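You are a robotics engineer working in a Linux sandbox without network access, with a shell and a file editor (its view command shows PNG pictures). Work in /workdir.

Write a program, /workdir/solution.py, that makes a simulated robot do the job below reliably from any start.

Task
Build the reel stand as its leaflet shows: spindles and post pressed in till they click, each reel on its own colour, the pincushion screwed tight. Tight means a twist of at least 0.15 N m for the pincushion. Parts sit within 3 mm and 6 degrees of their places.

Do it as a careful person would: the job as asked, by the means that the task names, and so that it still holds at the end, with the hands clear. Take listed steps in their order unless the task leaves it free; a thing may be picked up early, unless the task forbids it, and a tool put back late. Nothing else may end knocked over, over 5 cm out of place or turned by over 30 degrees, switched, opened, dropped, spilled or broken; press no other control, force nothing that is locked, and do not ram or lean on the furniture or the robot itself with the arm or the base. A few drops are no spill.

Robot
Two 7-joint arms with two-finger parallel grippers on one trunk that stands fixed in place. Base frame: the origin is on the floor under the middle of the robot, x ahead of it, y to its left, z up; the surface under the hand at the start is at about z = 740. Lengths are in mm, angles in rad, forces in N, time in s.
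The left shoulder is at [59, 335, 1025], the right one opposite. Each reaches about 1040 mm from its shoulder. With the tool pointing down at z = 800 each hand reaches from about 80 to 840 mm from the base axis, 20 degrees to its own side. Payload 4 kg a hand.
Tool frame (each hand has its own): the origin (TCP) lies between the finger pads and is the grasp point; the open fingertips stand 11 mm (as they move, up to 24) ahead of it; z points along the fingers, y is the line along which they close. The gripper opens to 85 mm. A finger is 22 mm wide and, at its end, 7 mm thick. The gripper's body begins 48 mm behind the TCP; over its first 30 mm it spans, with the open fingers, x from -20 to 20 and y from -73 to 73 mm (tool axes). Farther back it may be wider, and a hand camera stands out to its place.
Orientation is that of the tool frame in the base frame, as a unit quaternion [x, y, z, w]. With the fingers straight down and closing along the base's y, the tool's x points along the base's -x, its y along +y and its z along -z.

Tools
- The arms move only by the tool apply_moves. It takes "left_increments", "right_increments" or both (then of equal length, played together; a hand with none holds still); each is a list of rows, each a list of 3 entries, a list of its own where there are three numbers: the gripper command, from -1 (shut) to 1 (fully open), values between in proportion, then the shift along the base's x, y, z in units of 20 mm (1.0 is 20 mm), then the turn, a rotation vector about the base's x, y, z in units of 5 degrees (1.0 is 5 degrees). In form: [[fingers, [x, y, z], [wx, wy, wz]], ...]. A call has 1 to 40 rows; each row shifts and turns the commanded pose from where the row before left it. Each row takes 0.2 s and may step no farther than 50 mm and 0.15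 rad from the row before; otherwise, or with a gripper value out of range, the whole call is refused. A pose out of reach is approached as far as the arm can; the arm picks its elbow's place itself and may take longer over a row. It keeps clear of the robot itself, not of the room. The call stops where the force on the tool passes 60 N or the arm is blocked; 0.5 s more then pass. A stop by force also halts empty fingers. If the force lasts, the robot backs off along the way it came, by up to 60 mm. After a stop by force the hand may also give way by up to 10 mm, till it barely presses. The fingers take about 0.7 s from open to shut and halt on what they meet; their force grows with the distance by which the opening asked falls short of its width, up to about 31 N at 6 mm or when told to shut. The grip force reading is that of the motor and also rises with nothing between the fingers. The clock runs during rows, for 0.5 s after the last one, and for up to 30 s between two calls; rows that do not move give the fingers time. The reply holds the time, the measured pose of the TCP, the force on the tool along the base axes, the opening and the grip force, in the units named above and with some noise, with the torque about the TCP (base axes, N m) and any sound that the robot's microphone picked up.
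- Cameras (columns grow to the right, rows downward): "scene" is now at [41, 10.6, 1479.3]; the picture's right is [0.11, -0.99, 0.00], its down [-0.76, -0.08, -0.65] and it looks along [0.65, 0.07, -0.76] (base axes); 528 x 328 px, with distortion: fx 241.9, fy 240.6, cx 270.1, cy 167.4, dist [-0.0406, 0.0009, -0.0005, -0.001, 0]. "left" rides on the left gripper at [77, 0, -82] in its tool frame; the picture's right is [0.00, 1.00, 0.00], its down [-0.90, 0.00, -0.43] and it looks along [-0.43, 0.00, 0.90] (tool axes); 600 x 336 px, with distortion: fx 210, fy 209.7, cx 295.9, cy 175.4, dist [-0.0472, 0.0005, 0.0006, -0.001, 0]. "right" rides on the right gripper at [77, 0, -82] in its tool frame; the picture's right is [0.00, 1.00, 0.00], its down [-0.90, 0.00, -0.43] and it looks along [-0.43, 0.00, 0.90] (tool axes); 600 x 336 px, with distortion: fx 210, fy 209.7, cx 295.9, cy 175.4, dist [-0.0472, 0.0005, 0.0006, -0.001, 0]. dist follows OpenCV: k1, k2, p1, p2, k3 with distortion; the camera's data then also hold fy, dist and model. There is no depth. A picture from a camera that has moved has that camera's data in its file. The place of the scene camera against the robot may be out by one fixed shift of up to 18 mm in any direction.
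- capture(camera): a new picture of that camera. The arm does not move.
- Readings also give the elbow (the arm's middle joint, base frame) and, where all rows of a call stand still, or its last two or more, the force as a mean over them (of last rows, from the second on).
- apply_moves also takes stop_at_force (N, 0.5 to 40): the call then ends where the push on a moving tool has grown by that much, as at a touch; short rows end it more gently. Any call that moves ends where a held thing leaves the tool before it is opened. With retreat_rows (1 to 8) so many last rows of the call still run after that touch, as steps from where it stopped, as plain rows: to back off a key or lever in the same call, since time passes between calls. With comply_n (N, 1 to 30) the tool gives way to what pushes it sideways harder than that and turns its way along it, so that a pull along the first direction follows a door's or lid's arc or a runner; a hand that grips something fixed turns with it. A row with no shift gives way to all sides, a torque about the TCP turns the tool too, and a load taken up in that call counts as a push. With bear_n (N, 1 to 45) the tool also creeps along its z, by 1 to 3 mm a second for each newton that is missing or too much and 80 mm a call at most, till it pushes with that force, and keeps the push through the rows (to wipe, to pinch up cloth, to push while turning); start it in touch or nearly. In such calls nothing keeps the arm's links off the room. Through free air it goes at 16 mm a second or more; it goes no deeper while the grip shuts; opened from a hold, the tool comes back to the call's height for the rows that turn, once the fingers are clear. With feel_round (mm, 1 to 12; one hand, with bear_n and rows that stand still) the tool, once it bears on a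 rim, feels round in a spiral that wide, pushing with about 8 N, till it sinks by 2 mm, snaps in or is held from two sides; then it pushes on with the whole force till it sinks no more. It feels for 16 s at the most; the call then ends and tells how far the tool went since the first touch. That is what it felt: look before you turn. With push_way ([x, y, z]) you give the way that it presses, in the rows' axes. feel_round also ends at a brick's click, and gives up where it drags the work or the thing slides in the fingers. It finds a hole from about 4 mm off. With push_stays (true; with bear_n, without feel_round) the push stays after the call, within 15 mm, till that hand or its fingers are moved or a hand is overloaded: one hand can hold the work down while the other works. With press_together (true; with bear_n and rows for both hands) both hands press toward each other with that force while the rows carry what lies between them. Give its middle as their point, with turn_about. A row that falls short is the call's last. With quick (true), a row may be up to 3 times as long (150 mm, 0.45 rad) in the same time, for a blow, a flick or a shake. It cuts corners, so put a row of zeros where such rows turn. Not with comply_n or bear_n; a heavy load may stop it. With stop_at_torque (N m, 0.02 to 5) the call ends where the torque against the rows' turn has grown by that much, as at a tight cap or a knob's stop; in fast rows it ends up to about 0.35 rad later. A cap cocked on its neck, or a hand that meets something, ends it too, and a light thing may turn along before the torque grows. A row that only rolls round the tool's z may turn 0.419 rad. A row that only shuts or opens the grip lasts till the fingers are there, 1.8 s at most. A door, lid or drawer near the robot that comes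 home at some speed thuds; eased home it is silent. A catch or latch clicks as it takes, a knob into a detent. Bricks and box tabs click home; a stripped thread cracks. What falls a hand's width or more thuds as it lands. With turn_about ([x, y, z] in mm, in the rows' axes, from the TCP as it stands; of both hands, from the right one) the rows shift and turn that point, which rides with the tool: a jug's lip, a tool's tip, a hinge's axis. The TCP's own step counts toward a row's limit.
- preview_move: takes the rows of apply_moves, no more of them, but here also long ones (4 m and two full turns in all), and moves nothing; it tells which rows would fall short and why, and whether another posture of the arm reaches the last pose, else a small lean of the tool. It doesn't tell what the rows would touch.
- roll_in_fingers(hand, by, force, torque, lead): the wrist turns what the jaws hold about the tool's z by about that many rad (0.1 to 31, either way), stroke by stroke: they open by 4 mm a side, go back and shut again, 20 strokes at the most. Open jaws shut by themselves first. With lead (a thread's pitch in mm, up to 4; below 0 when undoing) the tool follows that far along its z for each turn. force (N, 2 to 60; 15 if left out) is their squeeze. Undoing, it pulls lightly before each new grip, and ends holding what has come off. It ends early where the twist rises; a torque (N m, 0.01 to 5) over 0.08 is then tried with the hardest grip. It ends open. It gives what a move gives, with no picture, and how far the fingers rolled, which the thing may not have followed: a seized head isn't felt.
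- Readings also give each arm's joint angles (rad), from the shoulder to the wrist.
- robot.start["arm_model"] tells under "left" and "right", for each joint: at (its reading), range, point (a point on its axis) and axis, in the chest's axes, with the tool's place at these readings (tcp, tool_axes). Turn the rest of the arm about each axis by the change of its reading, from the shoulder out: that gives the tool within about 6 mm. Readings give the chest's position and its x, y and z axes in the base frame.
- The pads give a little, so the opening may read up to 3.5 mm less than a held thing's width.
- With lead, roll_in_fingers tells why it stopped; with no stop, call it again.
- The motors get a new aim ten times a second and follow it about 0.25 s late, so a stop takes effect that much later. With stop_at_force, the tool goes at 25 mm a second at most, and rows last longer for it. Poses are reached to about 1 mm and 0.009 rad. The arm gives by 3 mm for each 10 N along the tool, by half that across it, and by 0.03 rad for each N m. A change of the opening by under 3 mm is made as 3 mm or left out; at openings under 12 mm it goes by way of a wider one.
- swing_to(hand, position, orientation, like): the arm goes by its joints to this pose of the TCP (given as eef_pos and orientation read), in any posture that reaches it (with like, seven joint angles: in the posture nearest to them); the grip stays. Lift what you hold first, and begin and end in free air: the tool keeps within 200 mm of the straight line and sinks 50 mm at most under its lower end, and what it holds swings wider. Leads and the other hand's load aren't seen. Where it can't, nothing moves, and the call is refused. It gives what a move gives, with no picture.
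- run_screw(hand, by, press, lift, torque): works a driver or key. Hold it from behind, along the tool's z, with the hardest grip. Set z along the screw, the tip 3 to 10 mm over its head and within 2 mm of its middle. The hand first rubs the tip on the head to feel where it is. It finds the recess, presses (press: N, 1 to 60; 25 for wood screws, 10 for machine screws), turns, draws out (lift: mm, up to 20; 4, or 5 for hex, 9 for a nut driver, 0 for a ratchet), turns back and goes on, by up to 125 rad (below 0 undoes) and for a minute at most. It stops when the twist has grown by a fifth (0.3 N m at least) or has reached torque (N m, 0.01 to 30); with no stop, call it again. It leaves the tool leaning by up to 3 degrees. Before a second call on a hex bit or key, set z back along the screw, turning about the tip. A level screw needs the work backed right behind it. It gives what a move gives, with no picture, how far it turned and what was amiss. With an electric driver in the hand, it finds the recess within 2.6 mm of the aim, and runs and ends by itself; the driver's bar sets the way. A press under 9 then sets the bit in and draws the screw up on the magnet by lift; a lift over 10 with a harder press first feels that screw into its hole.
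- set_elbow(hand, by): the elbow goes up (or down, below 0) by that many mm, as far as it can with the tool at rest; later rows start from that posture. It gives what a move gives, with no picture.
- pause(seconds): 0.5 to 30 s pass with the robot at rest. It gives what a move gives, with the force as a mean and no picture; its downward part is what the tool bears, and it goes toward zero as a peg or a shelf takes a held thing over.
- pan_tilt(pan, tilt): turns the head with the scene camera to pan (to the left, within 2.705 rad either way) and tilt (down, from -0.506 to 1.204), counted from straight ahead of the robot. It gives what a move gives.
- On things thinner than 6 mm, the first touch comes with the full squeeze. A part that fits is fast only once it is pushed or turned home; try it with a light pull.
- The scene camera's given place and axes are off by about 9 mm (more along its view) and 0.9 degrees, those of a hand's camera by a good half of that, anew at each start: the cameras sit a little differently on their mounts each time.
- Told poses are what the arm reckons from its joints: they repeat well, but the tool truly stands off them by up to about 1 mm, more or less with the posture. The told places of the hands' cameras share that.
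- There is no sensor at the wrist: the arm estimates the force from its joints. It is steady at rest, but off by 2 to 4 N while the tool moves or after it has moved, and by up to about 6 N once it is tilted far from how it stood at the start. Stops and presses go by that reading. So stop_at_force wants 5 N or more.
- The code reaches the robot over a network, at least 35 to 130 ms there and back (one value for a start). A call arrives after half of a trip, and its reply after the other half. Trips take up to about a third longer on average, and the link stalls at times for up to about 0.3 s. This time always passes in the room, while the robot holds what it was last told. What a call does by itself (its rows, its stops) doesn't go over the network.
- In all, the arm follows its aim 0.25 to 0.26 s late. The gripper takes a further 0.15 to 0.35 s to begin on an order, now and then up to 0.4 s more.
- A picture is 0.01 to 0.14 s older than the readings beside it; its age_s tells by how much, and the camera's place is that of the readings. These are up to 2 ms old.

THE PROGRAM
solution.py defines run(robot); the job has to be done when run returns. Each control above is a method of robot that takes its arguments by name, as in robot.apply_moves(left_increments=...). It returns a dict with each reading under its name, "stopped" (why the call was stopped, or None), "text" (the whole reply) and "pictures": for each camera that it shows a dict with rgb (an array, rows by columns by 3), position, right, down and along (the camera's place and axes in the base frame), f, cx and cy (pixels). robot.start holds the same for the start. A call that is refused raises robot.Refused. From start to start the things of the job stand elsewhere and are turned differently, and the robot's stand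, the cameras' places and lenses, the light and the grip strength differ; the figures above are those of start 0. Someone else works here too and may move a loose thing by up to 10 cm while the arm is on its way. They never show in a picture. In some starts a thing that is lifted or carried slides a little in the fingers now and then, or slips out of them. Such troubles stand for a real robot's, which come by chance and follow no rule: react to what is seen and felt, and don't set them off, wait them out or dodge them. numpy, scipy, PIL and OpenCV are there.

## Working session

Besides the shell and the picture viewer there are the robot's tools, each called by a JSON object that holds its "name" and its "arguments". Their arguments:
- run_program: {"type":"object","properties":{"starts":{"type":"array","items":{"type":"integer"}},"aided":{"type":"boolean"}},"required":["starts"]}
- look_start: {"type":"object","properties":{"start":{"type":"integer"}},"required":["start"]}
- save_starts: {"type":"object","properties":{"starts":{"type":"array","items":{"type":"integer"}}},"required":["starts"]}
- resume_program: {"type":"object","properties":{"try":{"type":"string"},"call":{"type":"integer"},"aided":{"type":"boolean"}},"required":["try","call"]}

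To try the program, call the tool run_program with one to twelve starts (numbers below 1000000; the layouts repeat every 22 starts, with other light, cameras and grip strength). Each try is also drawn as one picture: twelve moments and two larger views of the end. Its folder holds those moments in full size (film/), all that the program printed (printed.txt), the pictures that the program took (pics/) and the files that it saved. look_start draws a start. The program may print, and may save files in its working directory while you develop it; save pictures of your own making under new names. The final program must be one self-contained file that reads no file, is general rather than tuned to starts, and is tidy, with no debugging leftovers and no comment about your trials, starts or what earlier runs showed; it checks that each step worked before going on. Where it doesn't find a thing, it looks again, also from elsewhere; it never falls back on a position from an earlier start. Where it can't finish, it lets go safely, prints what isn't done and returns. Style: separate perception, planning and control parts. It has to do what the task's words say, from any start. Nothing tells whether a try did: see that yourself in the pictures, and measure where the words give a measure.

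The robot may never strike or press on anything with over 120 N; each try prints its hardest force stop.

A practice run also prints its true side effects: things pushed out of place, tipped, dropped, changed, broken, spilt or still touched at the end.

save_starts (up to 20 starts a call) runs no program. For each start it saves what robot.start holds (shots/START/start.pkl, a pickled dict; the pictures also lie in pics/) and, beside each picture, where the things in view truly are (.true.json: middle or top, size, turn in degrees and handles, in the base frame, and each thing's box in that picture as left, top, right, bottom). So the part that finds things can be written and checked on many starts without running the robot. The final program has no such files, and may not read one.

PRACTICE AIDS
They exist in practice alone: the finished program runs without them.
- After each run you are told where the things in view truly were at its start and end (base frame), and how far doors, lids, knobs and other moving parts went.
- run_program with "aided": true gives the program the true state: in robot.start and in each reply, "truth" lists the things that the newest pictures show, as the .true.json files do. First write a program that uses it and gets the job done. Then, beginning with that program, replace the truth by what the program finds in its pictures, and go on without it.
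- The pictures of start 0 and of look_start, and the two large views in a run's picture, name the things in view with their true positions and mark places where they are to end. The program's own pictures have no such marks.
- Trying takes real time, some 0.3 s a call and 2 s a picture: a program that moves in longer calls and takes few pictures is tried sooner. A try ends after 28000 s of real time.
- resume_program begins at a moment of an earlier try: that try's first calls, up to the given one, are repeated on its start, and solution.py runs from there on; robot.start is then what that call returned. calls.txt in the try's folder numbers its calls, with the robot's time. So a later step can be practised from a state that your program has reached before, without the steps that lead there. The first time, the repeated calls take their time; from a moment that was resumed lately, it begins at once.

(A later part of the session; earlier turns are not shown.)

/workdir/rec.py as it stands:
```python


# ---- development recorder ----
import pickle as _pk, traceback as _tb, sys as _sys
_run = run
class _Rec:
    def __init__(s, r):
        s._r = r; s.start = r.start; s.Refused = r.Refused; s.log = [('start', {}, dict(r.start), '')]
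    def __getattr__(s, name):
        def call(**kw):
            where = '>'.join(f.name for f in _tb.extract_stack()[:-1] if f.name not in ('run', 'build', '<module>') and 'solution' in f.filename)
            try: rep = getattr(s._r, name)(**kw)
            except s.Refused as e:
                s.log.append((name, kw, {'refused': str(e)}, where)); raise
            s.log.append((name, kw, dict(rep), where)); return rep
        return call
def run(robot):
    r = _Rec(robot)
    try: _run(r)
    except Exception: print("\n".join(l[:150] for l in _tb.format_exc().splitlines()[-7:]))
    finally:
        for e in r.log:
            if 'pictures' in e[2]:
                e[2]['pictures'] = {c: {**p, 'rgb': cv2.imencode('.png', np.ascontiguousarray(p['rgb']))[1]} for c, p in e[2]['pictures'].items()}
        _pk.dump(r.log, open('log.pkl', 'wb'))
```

{"name": "run_program", "arguments": {"starts": [16,17,18,19], "aided": true}}

```text
start 16: the program ran to its end; ended at 331 s after 205 calls; force stops 0; side effects: none; picture: runs/025_start16/film.png
truly, at the start (base frame, mm): reel stand base middle [711.0, -46.0, 758.0], turned -87.0 degrees; red cotton reel middle [775.0, 215.0, 763.0], turned -59.0 degrees; orange cotton reel middle [555.0, -54.0, 763.0], turned 76.0 degrees; yellow cotton reel middle [639.0, 112.0, 763.0], turned 8.0 degrees; green cotton reel middle [633.0, 183.0, 763.0], turned 58.0 degrees; blue cotton reel middle [566.0, 187.0, 763.0], turned 64.0 degrees; purple cotton reel middle [772.0, 128.0, 763.0], turned -141.0 degrees; bobbin disc middle [660.0, -313.0, 752.0], turned -117.0 degrees; bobbin middle [558.0, -206.0, 746.0], turned -124.0 degrees; bobbin middle [697.0, -424.0, 746.0], turned -42.0 degrees; bobbin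 middle [762.0, -354.0, 746.0], turned -84.0 degrees; bobbin middle [771.0, -423.0, 746.0], turned -163.0 degrees; spindle middle [586.0, 338.0, 783.0], turned -99.0 degrees; spindle middle [626.0, 332.0, 783.0], turned -99.0 degrees; spindle middle [665.0, 325.0, 783.0], turned -99.0 degrees; spindle middle [705.0, 319.0, 783.0], turned -99.0 degrees
truly, at the end (base frame, mm): reel stand base middle [711.0, -46.0, 758.0], turned -87.0 degrees; red cotton reel middle [775.0, 215.0, 763.0], turned -59.0 degrees; orange cotton reel middle [555.0, -54.0, 763.0], turned 76.0 degrees; yellow cotton reel middle [629.0, 181.0, 758.0], turned 29.0 degrees; green cotton reel middle [736.0, 0.0, 785.0], turned 63.0 degrees; blue cotton reel middle [611.0, 111.0, 758.0], turned 3.0 degrees; purple cotton reel middle [772.0, 128.0, 763.0], turned -141.0 degrees; bobbin disc middle [698.0, -105.0, 783.0], turned -100.0 degrees; bobbin middle [653.0, -161.0, 746.0], turned 24.0 degrees; bobbin middle [762.0, -354.0, 746.0], turned -84.0 degrees; bobbin middle [771.0, -423.0, 746.0], turned -163.0 degrees; spindle middle [690.0, 110.0, 744.0], turned -154.0 degrees; spindle middle [734.0, 95.0, 744.0], turned -156.0 degrees; spindle middle [642.0, -75.0, 766.0], turned -170.0 degrees; spindle middle [704.0, 319.0, 783.0], turned -100.0 degrees; spindle middle [744.0, 312.0, 783.0], turned -100.0 degrees
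spindle from [668. 166.]; reel from [745. -14.]; bobbin from [ 635. -126.]; 
  [('bobbin', 653, -161, 746, 180), ('spindle', 694, 112, 744, 90)]
spindle from [717. 132.]; reel from [722.  43.]; bobbin from [ 710. -124.]; post from [ 731. -112.]; 
  [('yellow co', 629, 181, 758, 90), ('bobbin', 653, -161, 746, 180), ('bobbin', 718, -123, 768, 0), ('spindle', 690, 110, 744, 90), ('spindle', 734, 95, 744, 90)]
spindle from [708. -47.]; reel from [633.  49.]; cushion from [ 731. -120.]; disc from [705. -89.]; 
  [('yellow co', 629, 181, 758, 90), ('blue cott', 611, 111, 758, 90), ('bobbin di', 698, -105, 783, 12), ('bobbin', 653, -161, 746, 180), ('bobbin', 702, -88, 768, 1), ('spindle', 690, 110, 744, 90), ('spindle', 734, 95, 744, 90), ('spindle', 642, -75, 766, 90)]

start 17: the program ran to its end; ended at 336 s after 199 calls; force stops 0; side effects: rs reel red on the floor; picture: runs/025_start17/film.png
truly, at the start (base frame, mm): reel stand base middle [689.0, -23.0, 758.0], turned 172.0 degrees; red cotton reel middle [608.0, 175.0, 763.0], turned -52.0 degrees; orange cotton reel middle [778.0, 236.0, 763.0], turned 77.0 degrees; yellow cotton reel middle [530.0, 191.0, 763.0], turned 97.0 degrees; green cotton reel middle [743.0, 420.0, 763.0], turned -174.0 degrees; blue cotton reel middle [643.0, 289.0, 763.0], turned -9.0 degrees; purple cotton reel middle [708.0, 159.0, 763.0], turned -152.0 degrees; bobbin disc middle [567.0, -249.0, 752.0], turned 127.0 degrees; bobbin middle [803.0, -299.0, 746.0], turned 120.0 degrees; bobbin middle [724.0, -360.0, 746.0], turned 89.0 degrees; bobbin middle [688.0, -268.0, 746.0], turned 82.0 degrees; bobbin middle [748.0, -291.0, 746.0], turned -161.0 degrees; spindle middle [602.0, 362.0, 783.0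], turned -89.0 degrees; spindle middle [642.0, 362.0, 783.0], turned -89.0 degrees; spindle middle [682.0, 363.0, 783.0], turned -89.0 degrees; spindle middle [722.0, 363.0, 783.0], turned -89.0 degrees
truly, at the end (base frame, mm): 
spindle from [632. 292.]; reel from [772.  85.]; bobbin from [690. -59.]; 
  [('orange co', 757, 175, 763, 180), ('spindle', 612, 266, 744, 90)]
spindle from [706. 150.]; reel from [712.  68.]; bobbin from [ 713. -248.]; post from [690. -96.]; 
  []
spindle from [705.  99.]; reel from [678. -29.]; cushion from [714. -86.]; disc from [672. -52.]; 
  []

start 18: the program ran to its end; ended at 285 s after 179 calls; force stops 0; side effects: rs reel orange on the floor; picture: runs/025_start18/film.png
truly, at the start (base frame, mm): reel stand base middle [627.0, -54.0, 758.0], turned 91.0 degrees; red cotton reel middle [697.0, 138.0, 763.0], turned 133.0 degrees; orange cotton reel middle [553.0, 135.0, 763.0], turned 83.0 degrees; yellow cotton reel middle [554.0, 280.0, 763.0], turned 92.0 degrees; green cotton reel middle [788.0, 138.0, 763.0], turned -36.0 degrees; blue cotton reel middle [754.0, 220.0, 763.0], turned 0.0 degrees; purple cotton reel middle [729.0, 297.0, 763.0], turned -72.0 degrees; bobbin disc middle [655.0, -246.0, 752.0], turned -111.0 degrees; bobbin middle [704.0, -376.0, 746.0], turned -56.0 degrees; bobbin middle [559.0, -400.0, 746.0], turned -59.0 degrees; bobbin middle [606.0, -360.0, 746.0], turned -108.0 degrees; spindle middle [556.0, 373.0, 783.0], turned -86.0 degrees; spindle middle [596.0, 376.0, 783.0], turned -86.0 degrees; spindle middle [636.0, 379.0, 783.0], turned -86.0 degrees; spindle middle [676.0, 381.0, 783.0], turned -86.0 degrees; spindle middle [716.0, 384.0, 783.0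], turned -86.0 degrees
truly, at the end (base frame, mm): reel stand base middle [627.0, -54.0, 758.0], turned 91.0 degrees; red cotton reel middle [703.0, 135.0, 763.0], turned 119.0 degrees; orange cotton reel middle [404.0, 282.0, 23.0], turned 68.0 degrees; yellow cotton reel middle [554.0, 280.0, 763.0], turned 92.0 degrees; green cotton reel middle [788.0, 138.0, 763.0], turned -36.0 degrees; blue cotton reel middle [754.0, 220.0, 763.0], turned 0.0 degrees; purple cotton reel middle [743.0, 177.0, 758.0], turned -121.0 degrees; bobbin disc middle [635.0, -119.0, 774.0], turned -112.0 degrees; bobbin middle [704.0, -376.0, 746.0], turned -56.0 degrees; bobbin middle [773.0, -373.0, 746.0], turned 103.0 degrees; bobbin middle [608.0, -390.0, 746.0], turned -59.0 degrees; bobbin middle [606.0, -360.0, 746.0], turned -108.0 degrees; spindle middle [679.0, 89.0, 744.0], turned 174.0 degrees; spindle middle [604.0, 309.0, 744.0], turned 3.0 degrees; spindle middle [625.0, 132.0, 744.0], turned -4.0 degrees; spindle middle [675.0, 381.0, 783.0], turned -86.0 degrees
spindle from [652.  53.]; the reel isn't where it was; the bobbin isn't where it was; 
  [('spindle', 680, 90, 744, 90)]
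spindle from [613. 305.]; reel from [716. 181.]; the bobbin isn't where it was; post from [ 713. -113.]; 
  [('purple co', 743, 177, 758, 90), ('spindle', 679, 89, 744, 90), ('spindle', 604, 309, 744, 90)]
spindle from [633. 183.]; reel from [575.  59.]; cushion from [ 714. -187.]; disc from [633. -96.]; 
  [('orange co', 404, 282, 23, 90), ('purple co', 743, 177, 758, 90), ('bobbin di', 635, -119, 774, 0), ('spindle', 679, 89, 744, 90), ('spindle', 604, 309, 744, 90), ('spindle', 625, 132, 744, 90)]

start 19: the program ran to its end; ended at 328 s after 200 calls; force stops 0; side effects: none; picture: runs/025_start19/film.png
truly, at the start (base frame, mm): reel stand base middle [729.0, -118.0, 758.0], turned -93.0 degrees; red cotton reel middle [578.0, 318.0, 763.0], turned -129.0 degrees; orange cotton reel middle [602.0, 74.0, 763.0], turned -4.0 degrees; yellow cotton reel middle [697.0, 28.0, 763.0], turned -174.0 degrees; green cotton reel middle [699.0, 136.0, 763.0], turned -86.0 degrees; blue cotton reel middle [784.0, 311.0, 763.0], turned -58.0 degrees; purple cotton reel middle [571.0, -65.0, 763.0], turned -81.0 degrees; bobbin disc middle [568.0, -377.0, 752.0], turned 111.0 degrees; bobbin middle [746.0, -259.0, 746.0], turned -179.0 degrees; bobbin middle [554.0, -281.0, 746.0], turned 10.0 degrees; bobbin middle [668.0, -272.0, 746.0], turned -12.0 degrees; bobbin middle [791.0, -354.0, 746.0], turned -112.0 degrees; spindle middle [573.0, 243.0, 783.0], turned -88.0 degrees; spindle middle [613.0, 244.0, 783.0], turned -88.0 degrees; spindle middle [653.0, 246.0, 783.0], turned -88.0 degrees; spindle middle [693.0, 247.0, 783.0], turned -88.0 degrees
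truly, at the end (base frame, mm): 
spindle from [777. -48.]; reel from [747. -26.]; bobbin from [ 613. -227.]; 
  [('yellow co', 799, 82, 758, 90), ('bobbin', 627, -259, 746, 180), ('spindle', 799, -83, 766, 90)]
spindle from [749. -56.]; reel from [747. -11.]; bobbin from [ 717. -149.]; post from [ 763. -177.]; 
  [('yellow co', 799, 82, 758, 90), ('green cot', 720, 34, 758, 90), ('bobbin', 627, -259, 746, 180), ('bobbin', 708, -177, 768, 0), ('spindle', 799, -83, 766, 90), ('spindle', 755, -90, 766, 90)]
spindle from [703.  69.]; reel from [654.  30.]; cushion from [ 661. -144.]; disc from [ 709. -147.]; 
  []
```

```bash
cd /workdir && ls && cat build.sh && wc -l src/* && cat src/a_model.py src/b_view.py
```

```text
build.sh
cal0_left.npy
cal0_right.npy
cal1.py
calobs.pkl
dev.py
ed.py
explore.py
lg.py
m2.py
m3.py
mont.py
mounts.pkl
pics
rec.py
replay.py
resume.py
runs
shots
show.py
solution.py
src
start0
t1.py
t10.py
t11.py
t12.py
t13.py
t14.py
t15.py
t16.py
t17.py
t18.py
t2.py
t3.py
t4.py
t5.py
t6.py
t7.py
t8.py
t9.py
tt.py
v
vis.py
x1.py
x2.py
#!/bin/bash
cd /workdir; cat src/[a-z]_*.py > solution.py; [ "$1" = final ] || cat rec.py >> solution.py; python -c "import solution" && wc -l solution.py
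  216 src/a_model.py
  247 src/b_view.py
  134 src/c_find.py
  256 src/d_parts.py
  203 src/e_plan.py
  148 src/f_arm.py
  419 src/g_job.py
 1623 total
"""Builds the reel stand: spindles, reels, post, bobbin disc, bobbins, pincushion.

Lengths are in mm and angles in degrees unless a name says otherwise. The file has four parts:
the shapes of things and hands, perception, planning and control.
"""
from collections import Counter
from copy import copy
from dataclasses import dataclass, field, replace
from functools import cache, cached_property, partial
from itertools import product

import cv2
import numpy as np
from scipy import ndimage
from scipy.optimize import least_squares, linear_sum_assignment
from scipy.spatial.transform import Rotation

# ======================================================================================
# Shapes
# ======================================================================================

UP = np.array([0.0, 0.0, 1.0])
TABLE_Z = 740.0
BASE_TOP = 22.0
TENON_TOP = 37.0
HOLE_FLOOR = 8.5
HOLE_CIRCLE = 78.0
PIN_CIRCLE = 38.0
RACK_TOP = 26.0
RACK_FLOOR = 6.0
RACK_PITCH = 40.0
SPINDLE_LENGTH = 75.0
REEL_HEIGHT = 46.0
POST_SHOULDER = 95.0
POST_NECK = 115.0
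POST_HEIGHT = 129.0
DISC_PLATE = 8.0
DISC_HEIGHT = 23.5
BOBBIN_HEIGHT = 11.5
CUSHION_RIM = 25.0
CUSHION_HEIGHT = 41.0
CUSHION_SEAT = 118.3
THREAD_LENGTH = 7.5
THREAD_LEAD = 1.25


def heading(angle):
    """Level unit vector(s) at that angle from the x axis."""
    angle = np.radians(angle)
    return np.stack([np.cos(angle), np.sin(angle), np.zeros_like(angle)], -1)


def turn(angle):
    return Rotation.from_euler("z", angle, degrees=True)


def tipping(axis):
    """The shortest turn that brings the vertical onto an axis."""
    normal = np.cross(UP, axis)
    sine = np.linalg.norm(normal)
    return Rotation.from_rotvec(normal / (sine + 1e-12) * np.arctan2(sine, axis[2]))


def wrap(angle, period=360.0):
    return (angle + period / 2) % period - period / 2


@dataclass(frozen=True)
class Pose:
    pos: np.ndarray
    rot: Rotation = field(default_factory=Rotation.identity)

    def __call__(self, points):
        return np.asarray(points, float) @ self.rot.as_matrix().T + self.pos

    def __mul__(self, other):
        return Pose(self(other.pos), self.rot * other.rot)

    def inv(self):
        return Pose(-self.rot.inv().apply(self.pos), self.rot.inv())

    def shifted(self, by):
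        return Pose(self.pos + by, self.rot)

    def turned(self, rot, about):
        return Pose(about + rot.apply(self.pos - about), rot * self.rot)

    @property
    def yaw(self):
        x_axis = self.rot.apply([1, 0, 0])
        return np.degrees(np.arctan2(x_axis[1], x_axis[0]))

    @property
    def tilt(self):
        return np.degrees(np.arccos(np.clip(self.rot.apply(UP)[2], -1, 1)))


def upright(pos, yaw=0.0):
    return Pose(np.array(pos, float), turn(yaw))


@dataclass(frozen=True)
class Solid:
    """An upright cylinder (one half width) or box (two) in a thing's own frame."""
    half: tuple
    low: float
    high: float
    at: tuple = (0.0, 0.0)

    def distance(self, points):
        flat = np.abs(points[..., :2] - self.at)
        if len(self.half) == 1:
            flat = np.linalg.norm(flat, axis=-1, keepdims=True)
        height = np.maximum(self.low - points[..., 2:], points[..., 2:] - self.high)
        out = np.concatenate([flat - self.half, height], -1)
        return np.linalg.norm(np.maximum(out, 0), axis=-1) + np.minimum(out.max(-1), 0)

    def cuts(self, points, eye):
        """Which lines of sight from the points to an eye pass through the solid."""
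        middle = np.array([*self.at, (self.low + self.high) / 2])
        half = np.array([self.half[0], self.half[-1], (self.high - self.low) / 2]) - 0.15
        start, sight = points - middle, eye - points + 1e-9
        ends = np.stack([(-half - start) / sight, (half - start) / sight])
        enter = np.maximum(ends.min(0).max(-1), 1.5 / np.linalg.norm(sight, axis=-1))
        leave = np.minimum(ends.max(0).min(-1), 1)
        if len(self.half) == 2:
            return enter < leave
        start, sight = start[:, :2], sight[:, :2]
        closest = np.clip(-(start * sight).sum(1) / (sight * sight).sum(1), enter, leave)
        return (enter < leave) & (np.linalg.norm(start + closest[:, None] * sight, axis=1) < half[0])


PINS = PIN_CIRCLE * heading(np.arange(4) * 90.0)
HOLES = HOLE_CIRCLE * heading(np.arange(6) * 60.0)
SOLIDS = {
    "base": [Solid((105,), 0, BASE_TOP), Solid((8, 8), BASE_TOP, TENON_TOP)],
    "rack": [Solid((122, 20), 0, RACK_TOP)],
    "spindle": [Solid((4,), 2, SPINDLE_LENGTH - 2), Solid((2,), 0, SPINDLE_LENGTH)],
    "reel": [Solid((18,), 0, REEL_HEIGHT)],
    "post": [Solid((14, 14), 0, POST_SHOULDER), Solid((8, 8), POST_SHOULDER, POST_NECK - 1.5),
             Solid((3.8,), POST_NECK - 1.5, POST_HEIGHT)],
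    "disc": [Solid((52,), 0, DISC_PLATE), Solid((14, 14), DISC_PLATE, DISC_HEIGHT)]
            + [Solid((2.5,), DISC_PLATE, DISC_HEIGHT, tuple(pin[:2])) for pin in PINS],
    "bobbin": [Solid((10.5,), 0, BOBBIN_HEIGHT)],
    "cushion": [Solid((22,), 0, CUSHION_RIM), Solid((18,), CUSHION_RIM, 34),
                Solid((12,), 34, CUSHION_HEIGHT)],
}


@dataclass(eq=False)
class Thing:
    """A part; the origin of its pose is the middle of its foot. A reel knows its ring's number."""
    kind: str
    pose: Pose
    ring: int = -1

    def distance(self, points):
        local = self.pose.inv()(points)
        return np.min([solid.distance(local) for solid in SOLIDS[self.kind]], 0)

    def hides(self, points, eye):
        inverse = self.pose.inv()
        points, eye = inverse(points), inverse(eye)
        return np.any([solid.cuts(points, eye) for solid in SOLIDS[self.kind]], 0)

    @property
    def height(self):
        return max(solid.high for solid in SOLIDS[self.kind])

    @property
    def radius(self):
        return np.linalg.norm(SOLIDS[self.kind][0].half)

    @property
    def top(self):
        return self.pose(self.height * UP)


PAD_MIDDLE = np.array([0.0, 0.0, 5.5])
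CAMERA_PLACE = np.array([77.0, 0.0, -82.0])
CAMERA_AXIS = np.array([-0.43, 0.0, 0.9])


def finger_advance(opening):
    """How far the fingers stand ahead of their fully open place."""
    return min(13.3, np.sqrt(57.15 ** 2 - (opening / 2 - 4.9) ** 2) - 43.05)


def block(front, back, steps):
    """Points filling a block between two faces (half width in x, least y, most y, z)."""
    u, v, w = np.meshgrid(np.linspace(-1, 1, steps[0]), np.linspace(0, 1, steps[1]),
                          np.linspace(0, 1, steps[2]))
    half, y0, y1, z = (np.outer(1 - w.ravel(), front) + np.outer(w.ravel(), back)).T
    return np.stack([u.ravel() * half, y0 + v.ravel() * (y1 - y0), z], -1)


def finger_blocks(opening):
    """The links of both fingers as clouds of points in the tool frame."""
    y, z = opening / 2, finger_advance(opening)
    links = [block((11, y, y + 7.5, z + 11), (11, y, y + 7.5, z - 27), (5, 2, 7)),
             block((8, y + 7, y + 13, z + 1), (8, y + 7, y + 15, z - 22), (3, 2, 4)),
             block((14, y + 1, y + 16, z - 26), (14, y + 1, y + 32, z - 42), (4, 4, 3)),
             block((20, y + 1, y + 14, z - 30), (20, 7, 22, -80), (5, 3, 7)),
             block((14, y + 14, y + 32, z - 36), (14, 48, 72, -85), (4, 3, 6))]
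    return [link * [1, side, 1] for link in links for side in (1, -1)]


@cache
def hand_points(opening):
    """Fingers, palm, wrist and camera as one cloud of points in the tool frame."""
    palm = block((20, -40, 40, -50), (38, -45, 45, -90), (5, 7, 4))
    wrist = block((42, -42, 42, -90), (45, -45, 45, -200), (5, 5, 6))
    camera = block((18, -25, 25, -72), (18, -25, 25, -110), (3, 4, 3)) + [80, 0, 0]
    return np.vstack(finger_blocks(opening) + [palm, wrist, camera])


# ======================================================================================
# Perception: pictures, edges and the fitting of outlines
# ======================================================================================

WOOD = np.array([0.75, 0.57, 0.34])
CHANNELS = {
    "any": lambda rgb: rgb,
    "light": lambda rgb: rgb.mean(-1, keepdims=True),
    "dark": lambda rgb: -rgb.mean(-1, keepdims=True),
    "blue": lambda rgb: rgb[..., 2:],
    "brass": lambda rgb: -rgb[..., 2:],
    "green": lambda rgb: rgb[..., 1:2],
    "vivid": lambda rgb: np.ptp(rgb, axis=-1, keepdims=True),
    "dull": lambda rgb: -np.ptp(rgb, axis=-1, keepdims=True),
    "pink": lambda rgb: np.minimum(rgb[..., :1] + rgb[..., 2:] - 2 * rgb[..., 1:2], 0.25),
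    "wood": lambda rgb: -np.linalg.norm(rgb - WOOD, axis=-1, keepdims=True),
}


class View:
    """A hand camera's picture with the pose of the tool that carried it."""

    def __init__(self, picture, tool, opening, mount):
        self.tool, self.opening = tool, opening
        axes = np.array([picture["right"], picture["down"], picture["along"]], float).T
        self.told = Pose(np.array(picture["position"], float), Rotation.from_matrix(axes))
        self.focal = np.array([picture["f"], picture.get("fy", picture["f"])])
        self.centre = np.array([picture["cx"], picture["cy"]])
        self.dist = np.array(picture.get("dist", np.zeros(5)), float)
        self.rgb = cv2.GaussianBlur(np.asarray(picture["rgb"], np.float32) / 255, (0, 0), 0.6)
        self.set_mount(mount)
        self.balance()

    def set_mount(self, mount):
        """Corrects the camera's told pose by a shift and a turn in its own axes."""
        self.camera = self.told * Pose(mount[:3], Rotation.from_rotvec(mount[3:]))
        self.axes = self.camera.rot.as_matrix()
        self.__dict__.pop("free", None)

    @cached_property
    def free(self):
        """1 where the picture isn't covered by the hand, else 0."""
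        free = np.pad(np.ones(np.subtract(self.rgb.shape[:2], 4), np.float32), 2)
        for link in finger_blocks(self.opening) + [block((0, -40, 40, -60), (35, -40, 40, -66), (3, 9, 2))]:
            hull = cv2.convexHull(self.project(self.tool(link)).round().astype(np.int32))
            cv2.fillConvexPoly(free, hull, 0)
        return free

    def balance(self):
        """Takes out exposure and colour cast by the wood of the table."""
        pixels = self.project(plane(np.arange(520, 840, 5), np.arange(-450, 450, 5), TABLE_Z))
        rgb = self.sample(pixels)[self.sample(pixels, self.free) > 0.5] + 1e-3
        green, blue = rgb[:, 1] / rgb[:, 0], rgb[:, 2] / rgb[:, 0]
        wood = rgb[(abs(green - 0.76) < 0.14) & (abs(blue - 0.45) < 0.17) & (rgb[:, 0] > 0.35)]
        if len(wood) > 100:
            self.rgb *= (WOOD / np.median(wood, 0)).astype(np.float32)

    def project(self, points):
        local = (points - self.camera.pos) @ self.axes
        depth = np.maximum(local[..., 2], 1)
        x, y = local[..., 0] / depth, local[..., 1] / depth
        r2 = np.minimum(x * x + y * y, 5)
        k1, k2, p1, p2, k3 = self.dist
        gain = 1 + r2 * (k1 + r2 * (k2 + r2 * k3))
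        bent = np.stack([x * gain + 2 * p1 * x * y + p2 * (r2 + 2 * x * x),
                         y * gain + 2 * p2 * x * y + p1 * (r2 + 2 * y * y)], -1)
        return bent * self.focal + self.centre

    def sample(self, pixels, image=None):
        image = self.rgb if image is None else image
        pixels = np.clip(pixels, -9, 9999).astype(np.float32)
        grid = pixels if pixels.ndim == 3 else pixels.reshape(-1, 1, 2)
        values = cv2.remap(image, grid, None, cv2.INTER_LINEAR)
        return values.reshape(pixels.shape[:-1] + image.shape[2:])

    def shows(self, points, things=()):
        """Which of the points are in the picture and behind neither a finger nor a thing."""
        seen = self.sample(self.project(points), self.free) > 0.9
        for thing in things:
            seen &= ~thing.hides(points, self.camera.pos)
        return seen


def plane(xs, ys, z):
    return np.stack(np.broadcast_arrays(xs[:, None], ys[None, :], z), -1).astype(float)


@dataclass
class Edge:
    """Points along an outline. Seen from above, the channel is higher to the left of it."""
    points: np.ndarray
    tangents: np.ndarray
    channel: str = "any"
    reach: float = np.inf

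    def seen_from(self, eye):
        return self


@dataclass
class Dome:
    """The outline of an upright spheroid, which depends on where it is seen from."""
    radius: float
    rise: float
    z: float
    channel: str

    def seen_from(self, eye):
        half = np.array([self.radius, self.radius, self.rise])
        eye = (eye - self.z * UP) / half
        away = np.linalg.norm(eye)
        facing = tipping(eye)
        rim = circle(np.sqrt(1 - away ** -2), 1 / away)
        return Edge(facing.apply(rim.points) * half + self.z * UP, facing.apply(rim.tangents), self.channel)


def circle(radius, z, channel="any", at=(0, 0, 0), count=36):
    angles = np.arange(count) * 360.0 / count
    points = np.add(at, radius * heading(angles) + z * UP)
    return Edge(points, heading(angles + 90), channel, radius)


def line(start, end, channel="any", count=8):
    start, span = np.array(start, float), np.subtract(end, start)
    points = start + np.linspace(0.12, 0.88, count)[:, None] * span
    return Edge(points, np.tile(span / np.linalg.norm(span), (count, 1)), channel)


def corners(half, z):
    return np.array([[1, -1, 0], [1, 1, 0], [-1, 1, 0], [-1, -1, 0]]) * half + z * UP


def square(half, z, channel="any", count=8):
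    ends = corners(half, z)
    return [line(ends[k - 1], ends[k], channel, count) for k in range(4)]


def uprights(half, low, high, count=10):
    return [line(a, b, count=count) for a, b in zip(corners(half, low), corners(half, high))]


def in_sight(view, edges, pose, things):
    """The stretches of the edges that the view shows."""
    eye = pose.inv()(view.camera.pos)
    edges = [edge.seen_from(eye) for edge in edges]
    seen = view.shows(pose(np.vstack([edge.points for edge in edges])), things)
    parts = np.split(seen, np.cumsum([len(edge.points) for edge in edges])[:-1])
    return [replace(edge, points=edge.points[part], tangents=edge.tangents[part])
            for edge, part in zip(edges, parts) if part.any()]


def normals(view, points, tangents):
    """Pixels of the points and the directions, in the picture, to the right of the edge."""
    pixels = view.project(points)
    along = view.project(points + 0.1 * tangents) - pixels
    along /= np.linalg.norm(along, axis=-1, keepdims=True) + 1e-9
    return pixels, np.stack([-along[..., 1], along[..., 0]], -1)


def contrast(view, pixels, across, channel):
    """The step in the channel across an edge at these pixels."""
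    step = CHANNELS[channel](view.sample(pixels - across)) \
        - CHANNELS[channel](view.sample(pixels + across))
    return np.linalg.norm(step, axis=-1) / np.sqrt(3) if channel == "any" else step[..., 0]


def trace(view, edges, pose, reach):
    """Finds each edge point in the picture, up to reach mm across the edge."""
    found = []
    for edge in edges:
        points = pose(edge.points)
        pixels, across = normals(view, points, pose.rot.apply(edge.tangents))
        scale = view.focal[0] / np.linalg.norm(points.mean(0) - view.camera.pos)
        span = max(1.5, min(reach, edge.reach) * scale)
        steps = np.arange(-np.ceil(2 * span), np.ceil(2 * span) + 1) / 2
        probes = pixels[:, None] + across[:, None] * steps[:, None]
        strength = contrast(view, probes, across[:, None], edge.channel)
        left, mid, right = strength[:, :-2], strength[:, 1:-1], strength[:, 2:]
        peaks = np.where((mid >= left) & (mid > right), np.maximum(mid, 0), 0)
        best = (peaks * np.exp(-0.7 * (steps[1:-1] / span) ** 2)).argmax(1)
        left, mid, right, peak = (a[np.arange(len(best)), best] for a in (left, mid, right, peaks))
        shift = 0.25 * (right - left) / np.maximum(2 * mid - left - right, 1e-6)
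        offset = steps[1:-1][best] + np.clip(shift, -0.25, 0.25)
        found.append((edge.points, pixels + across * offset[:, None], across,
                      np.clip((peak - 0.012) / 0.06, 0, 1)))
    return [np.concatenate(column) for column in zip(*found)]


def play(shift=(0, 0, 0), swing=(0, 0, 0), axes=Rotation.identity()):
    """The ways a pose may be off: expected shifts and turns along and about the axes."""
    ways = np.kron(np.eye(2), axes.as_matrix().T) * np.r_[shift, np.radians(swing)][:, None]
    return ways[ways.any(1)]


def fit(views, edges, pose, ways, reach, things=(), kind=None, pivot=None):
    """Moves a pose till its edges lie on those in the views.

    Gives the pose and the share of the visible edge points that were met.
    """
    pivot = pose.pos if pivot is None else pivot

    def moved(x):
        twist = x @ ways
        return pose.turned(Rotation.from_rotvec(twist[3:]), pivot).shifted(twist[:3])

    def misses(x, traces):
        now = moved(x)
        return np.concatenate([((view.project(now(points)) - pixels) * across).sum(1)
                               for view, (points, pixels, across, _) in traces])

    x = np.zeros(len(ways))
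    for span, spread in ((reach, 2.0), (reach / 2, 1.0), (reach / 4, 0.6), (0, 0.5)):
        now = moved(x)
        hiding = list(things) + ([Thing(kind, now)] if kind else [])
        seen = [(view, in_sight(view, edges, now, hiding)) for view in views]
        traces = [(view, trace(view, part, now, span)) for view, part in seen if part]
        if sum(len(found[0]) for _, found in traces) < 8:
            return pose, 0.0
        strength = np.concatenate([found[3] for _, found in traces])
        for _ in range(5):
            miss = misses(x, traces)
            slope = np.stack([misses(x + 1e-3 * e, traces) - miss for e in np.eye(len(x))], 1) * 1e3
            weight = strength / (1 + (miss / spread) ** 2) / spread ** 2
            x = x - np.linalg.solve(slope.T * weight @ slope + np.eye(len(x)),
                                    slope.T * weight @ miss + x)
    return moved(x), float(np.mean(strength * (abs(misses(x, traces)) < 1)))


def edge_scores(views, edges, pose, shifts, things=(), kind=None):
    """How well the edges meet the views for each of many shifts of the pose."""
    total, count = np.zeros(len(shifts)), 0
    hiding = list(things) + ([Thing(kind, pose)] if kind else [])
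    for view in views:
        for edge in in_sight(view, edges, pose, hiding):
            points = pose(edge.points) + shifts[:, None]
            pixels, across = normals(view, points, pose.rot.apply(edge.tangents))
            total += np.clip(contrast(view, pixels, across, edge.channel), -0.1, 0.1).sum(1)
            count += len(edge.points)
    return 10 * total / max(count, 8)


def around(reach, step=1.0):
    """Level shifts on a grid."""
    steps = np.arange(-reach, reach + step / 2, step)
    return plane(steps, steps, 0).reshape(-1, 3)
```

```bash
cd /workdir && cat src/c_find.py
```

```text
# ======================================================================================
# Perception: the base and the cameras' mounts
# ======================================================================================

RING = [circle(21.3, BASE_TOP, "vivid", count=32)]


class Chart:
    """A level grid over the table on which views are laid out and compared."""

    def __init__(self, step):
        self.step = step
        self.xs, self.ys = np.arange(440, 900, step), np.arange(-640, 640, step)

    def lay(self, view, height, image):
        """An image as it falls on a level above the table, and where it is valid."""
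        pixels = view.project(plane(self.xs, self.ys, TABLE_Z + height))
        return view.sample(pixels, image), view.sample(pixels, view.free)

    def ring_mean(self, values, valid, inner, outer):
        """The mean over a ring round each cell, and the share of the ring that is valid."""
        steps = np.arange(-np.ceil(outer / self.step), np.ceil(outer / self.step) + 1)
        radius = np.hypot(*np.meshgrid(steps, steps)) * self.step
        kernel = ((radius >= inner) & (radius <= outer)).astype(np.float32)
        share, total = (cv2.filter2D(a, -1, kernel / kernel.sum(), borderType=cv2.BORDER_CONSTANT)
                        for a in (valid, values * valid))
        return total / np.maximum(share, 0.05), share

    def standing_out(self, views, height, measure, inside, outside, cap):
        """By how much a measure of colour is higher in one ring than in another, over all views."""
        total = weight = 0
        for view in views:
            laid = self.lay(view, height, measure(view.rgb))
            (first, share), (second, rest) = (self.ring_mean(*laid, *r) for r in (inside, outside))
            away = np.hypot(self.xs[:, None] - view.camera.pos[0], self.ys - view.camera.pos[1])
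            trust = (share > 0.75) * (rest > 0.4) / (1 + (away / 250) ** 4)
            total, weight = total + trust * np.clip(first - second, -cap, cap) / cap, weight + trust
        return total / (weight + 0.05)

    def peaks(self, score, least, apart):
        """Places and scores of the highest cells, the best first."""
        score, found = score.copy(), []
        while score.max() > least and len(found) < 24:
            i, j = np.unravel_index(score.argmax(), score.shape)
            found.append((np.array([self.xs[i], self.ys[j], TABLE_Z]), float(score[i, j])))
            score[np.hypot(self.xs[:, None] - self.xs[i], self.ys - self.ys[j]) < apart] = -np.inf
        return found

    def pattern(self, score, points, yaws, least):
        """The pose at which a set of points collects the highest mean score, or None."""
        pose = None
        for yaw in yaws:
            steps = (turn(yaw).apply(points)[:, :2] / self.step).round().astype(int)
            mean = np.mean([np.roll(score, -step, (0, 1)) for step in steps], 0)
            for place, least in self.peaks(mean, least, np.inf):
                pose = upright(place, yaw)
        return pose


def vividness(rgb):
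    return np.ptp(rgb, axis=-1)


def spot_base(views):
    """A rough pose of the base by its six vivid rings, or None."""
    chart = Chart(3.0)
    rings = chart.standing_out(views, BASE_TOP, vividness, (8, 18), (24, 29), 0.2)
    return chart.pattern(rings, HOLES, range(0, 60, 3), 0.42)


def ring_pixels(view, base):
    """The middles of the rings that the view shows whole, by their number."""
    found = {}
    for k, place in enumerate(base(HOLES)):
        if view.shows(place + RING[0].points).mean() > 0.8:
            pose, met = fit([view], RING, upright(place), play((9, 9, 9)), 12)
            if met > 0.75:
                found[k] = view.project(pose(BASE_TOP * UP))
    return found


def finger_edges():
    """The outlines of the open fingers' pads and grey strips, in the tool frame."""
    lines = [((11, 43.75, 6), (11, 43.75, -25), "light", 12),
             ((11, 49, -25), (11, 49, -2), "light", 10),
             ((11, 49, 8), (11, 43.75, 8), "blue", 5),
             ((9, 42.35, 10.1), (-7, 42.35, 10.1), "dark", 8),
             ((-10.55, 42.35, 4), (-10.55, 42.35, -22), "dark", 10)]
    mirror = np.array([1, -1, 1])
    return [line(a, b, channel, count) for a, b, channel, count in lines] \
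        + [line(b * mirror, a * mirror, channel, count) for a, b, channel, count in lines]


def finger_pixels(views):
    """Where the open pads lie in the picture, as pairs of a tool point and its pixel."""
    view = copy(views[0])
    view.rgb = np.median([each.rgb for each in views], 0)
    view.free = np.ones_like(view.free)
    shifts = view.tool.rot.apply(around(6, 0.5)[:, [2, 0, 1]])
    start = view.tool.shifted(shifts[edge_scores([view], finger_edges(), view.tool, shifts).argmax()])
    pose, met = fit([view], finger_edges(), start, play((3, 3, 3), (0, 0, 0.3), view.tool.rot), 2.5)
    pads = np.array([[5.0, 44, -8], [5.0, -44, -8]])
    return list(zip(pads, view.project(pose(pads)))) if met > 0.7 else []


def calibrate(views, base):
    """Sets the mount of a camera's views by the base's rings and by its own fingers.

    Gives the mount, the base's pose and the remaining error in pixels.
    """
    rings = [(view, ring_pixels(view, base)) for view in views]
    rings = [(view, found) for view, found in rings if len(found) >= 3]
    if len(rings) < 3:
        return np.zeros(6), base, np.inf

    def misses(x, fingers):
        for view in views:
            view.set_mount(x[:6])
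        middles = upright(x[6:9], x[9])(HOLES + BASE_TOP * UP)
        slack = x[10:].reshape(-1, 3)
        seen = [view.project(middles[k] + off) - pixel
                for (view, found), off in zip(rings, slack) for k, pixel in found.items()]
        seen += [views[0].project(views[0].tool(point)) - pixel for point, pixel in fingers]
        return np.r_[np.ravel(seen) / 0.15, x[:3] / 6, x[3:6] / 0.015, slack.ravel() / 0.7,
                     (x[8] - TABLE_Z) / 3]

    x = np.r_[np.zeros(6), base.pos, base.yaw, np.zeros(3 * len(rings))]
    x = least_squares(misses, x, x_scale="jac", args=([],)).x
    x = least_squares(misses, x, x_scale="jac", loss="soft_l1", f_scale=3,
                      args=(finger_pixels(views),)).x
    error = 0.15 * np.median(abs(misses(x, [])[:2 * sum(len(found) for _, found in rings)]))
    return x[:6], upright(x[6:9], x[9]), error
```

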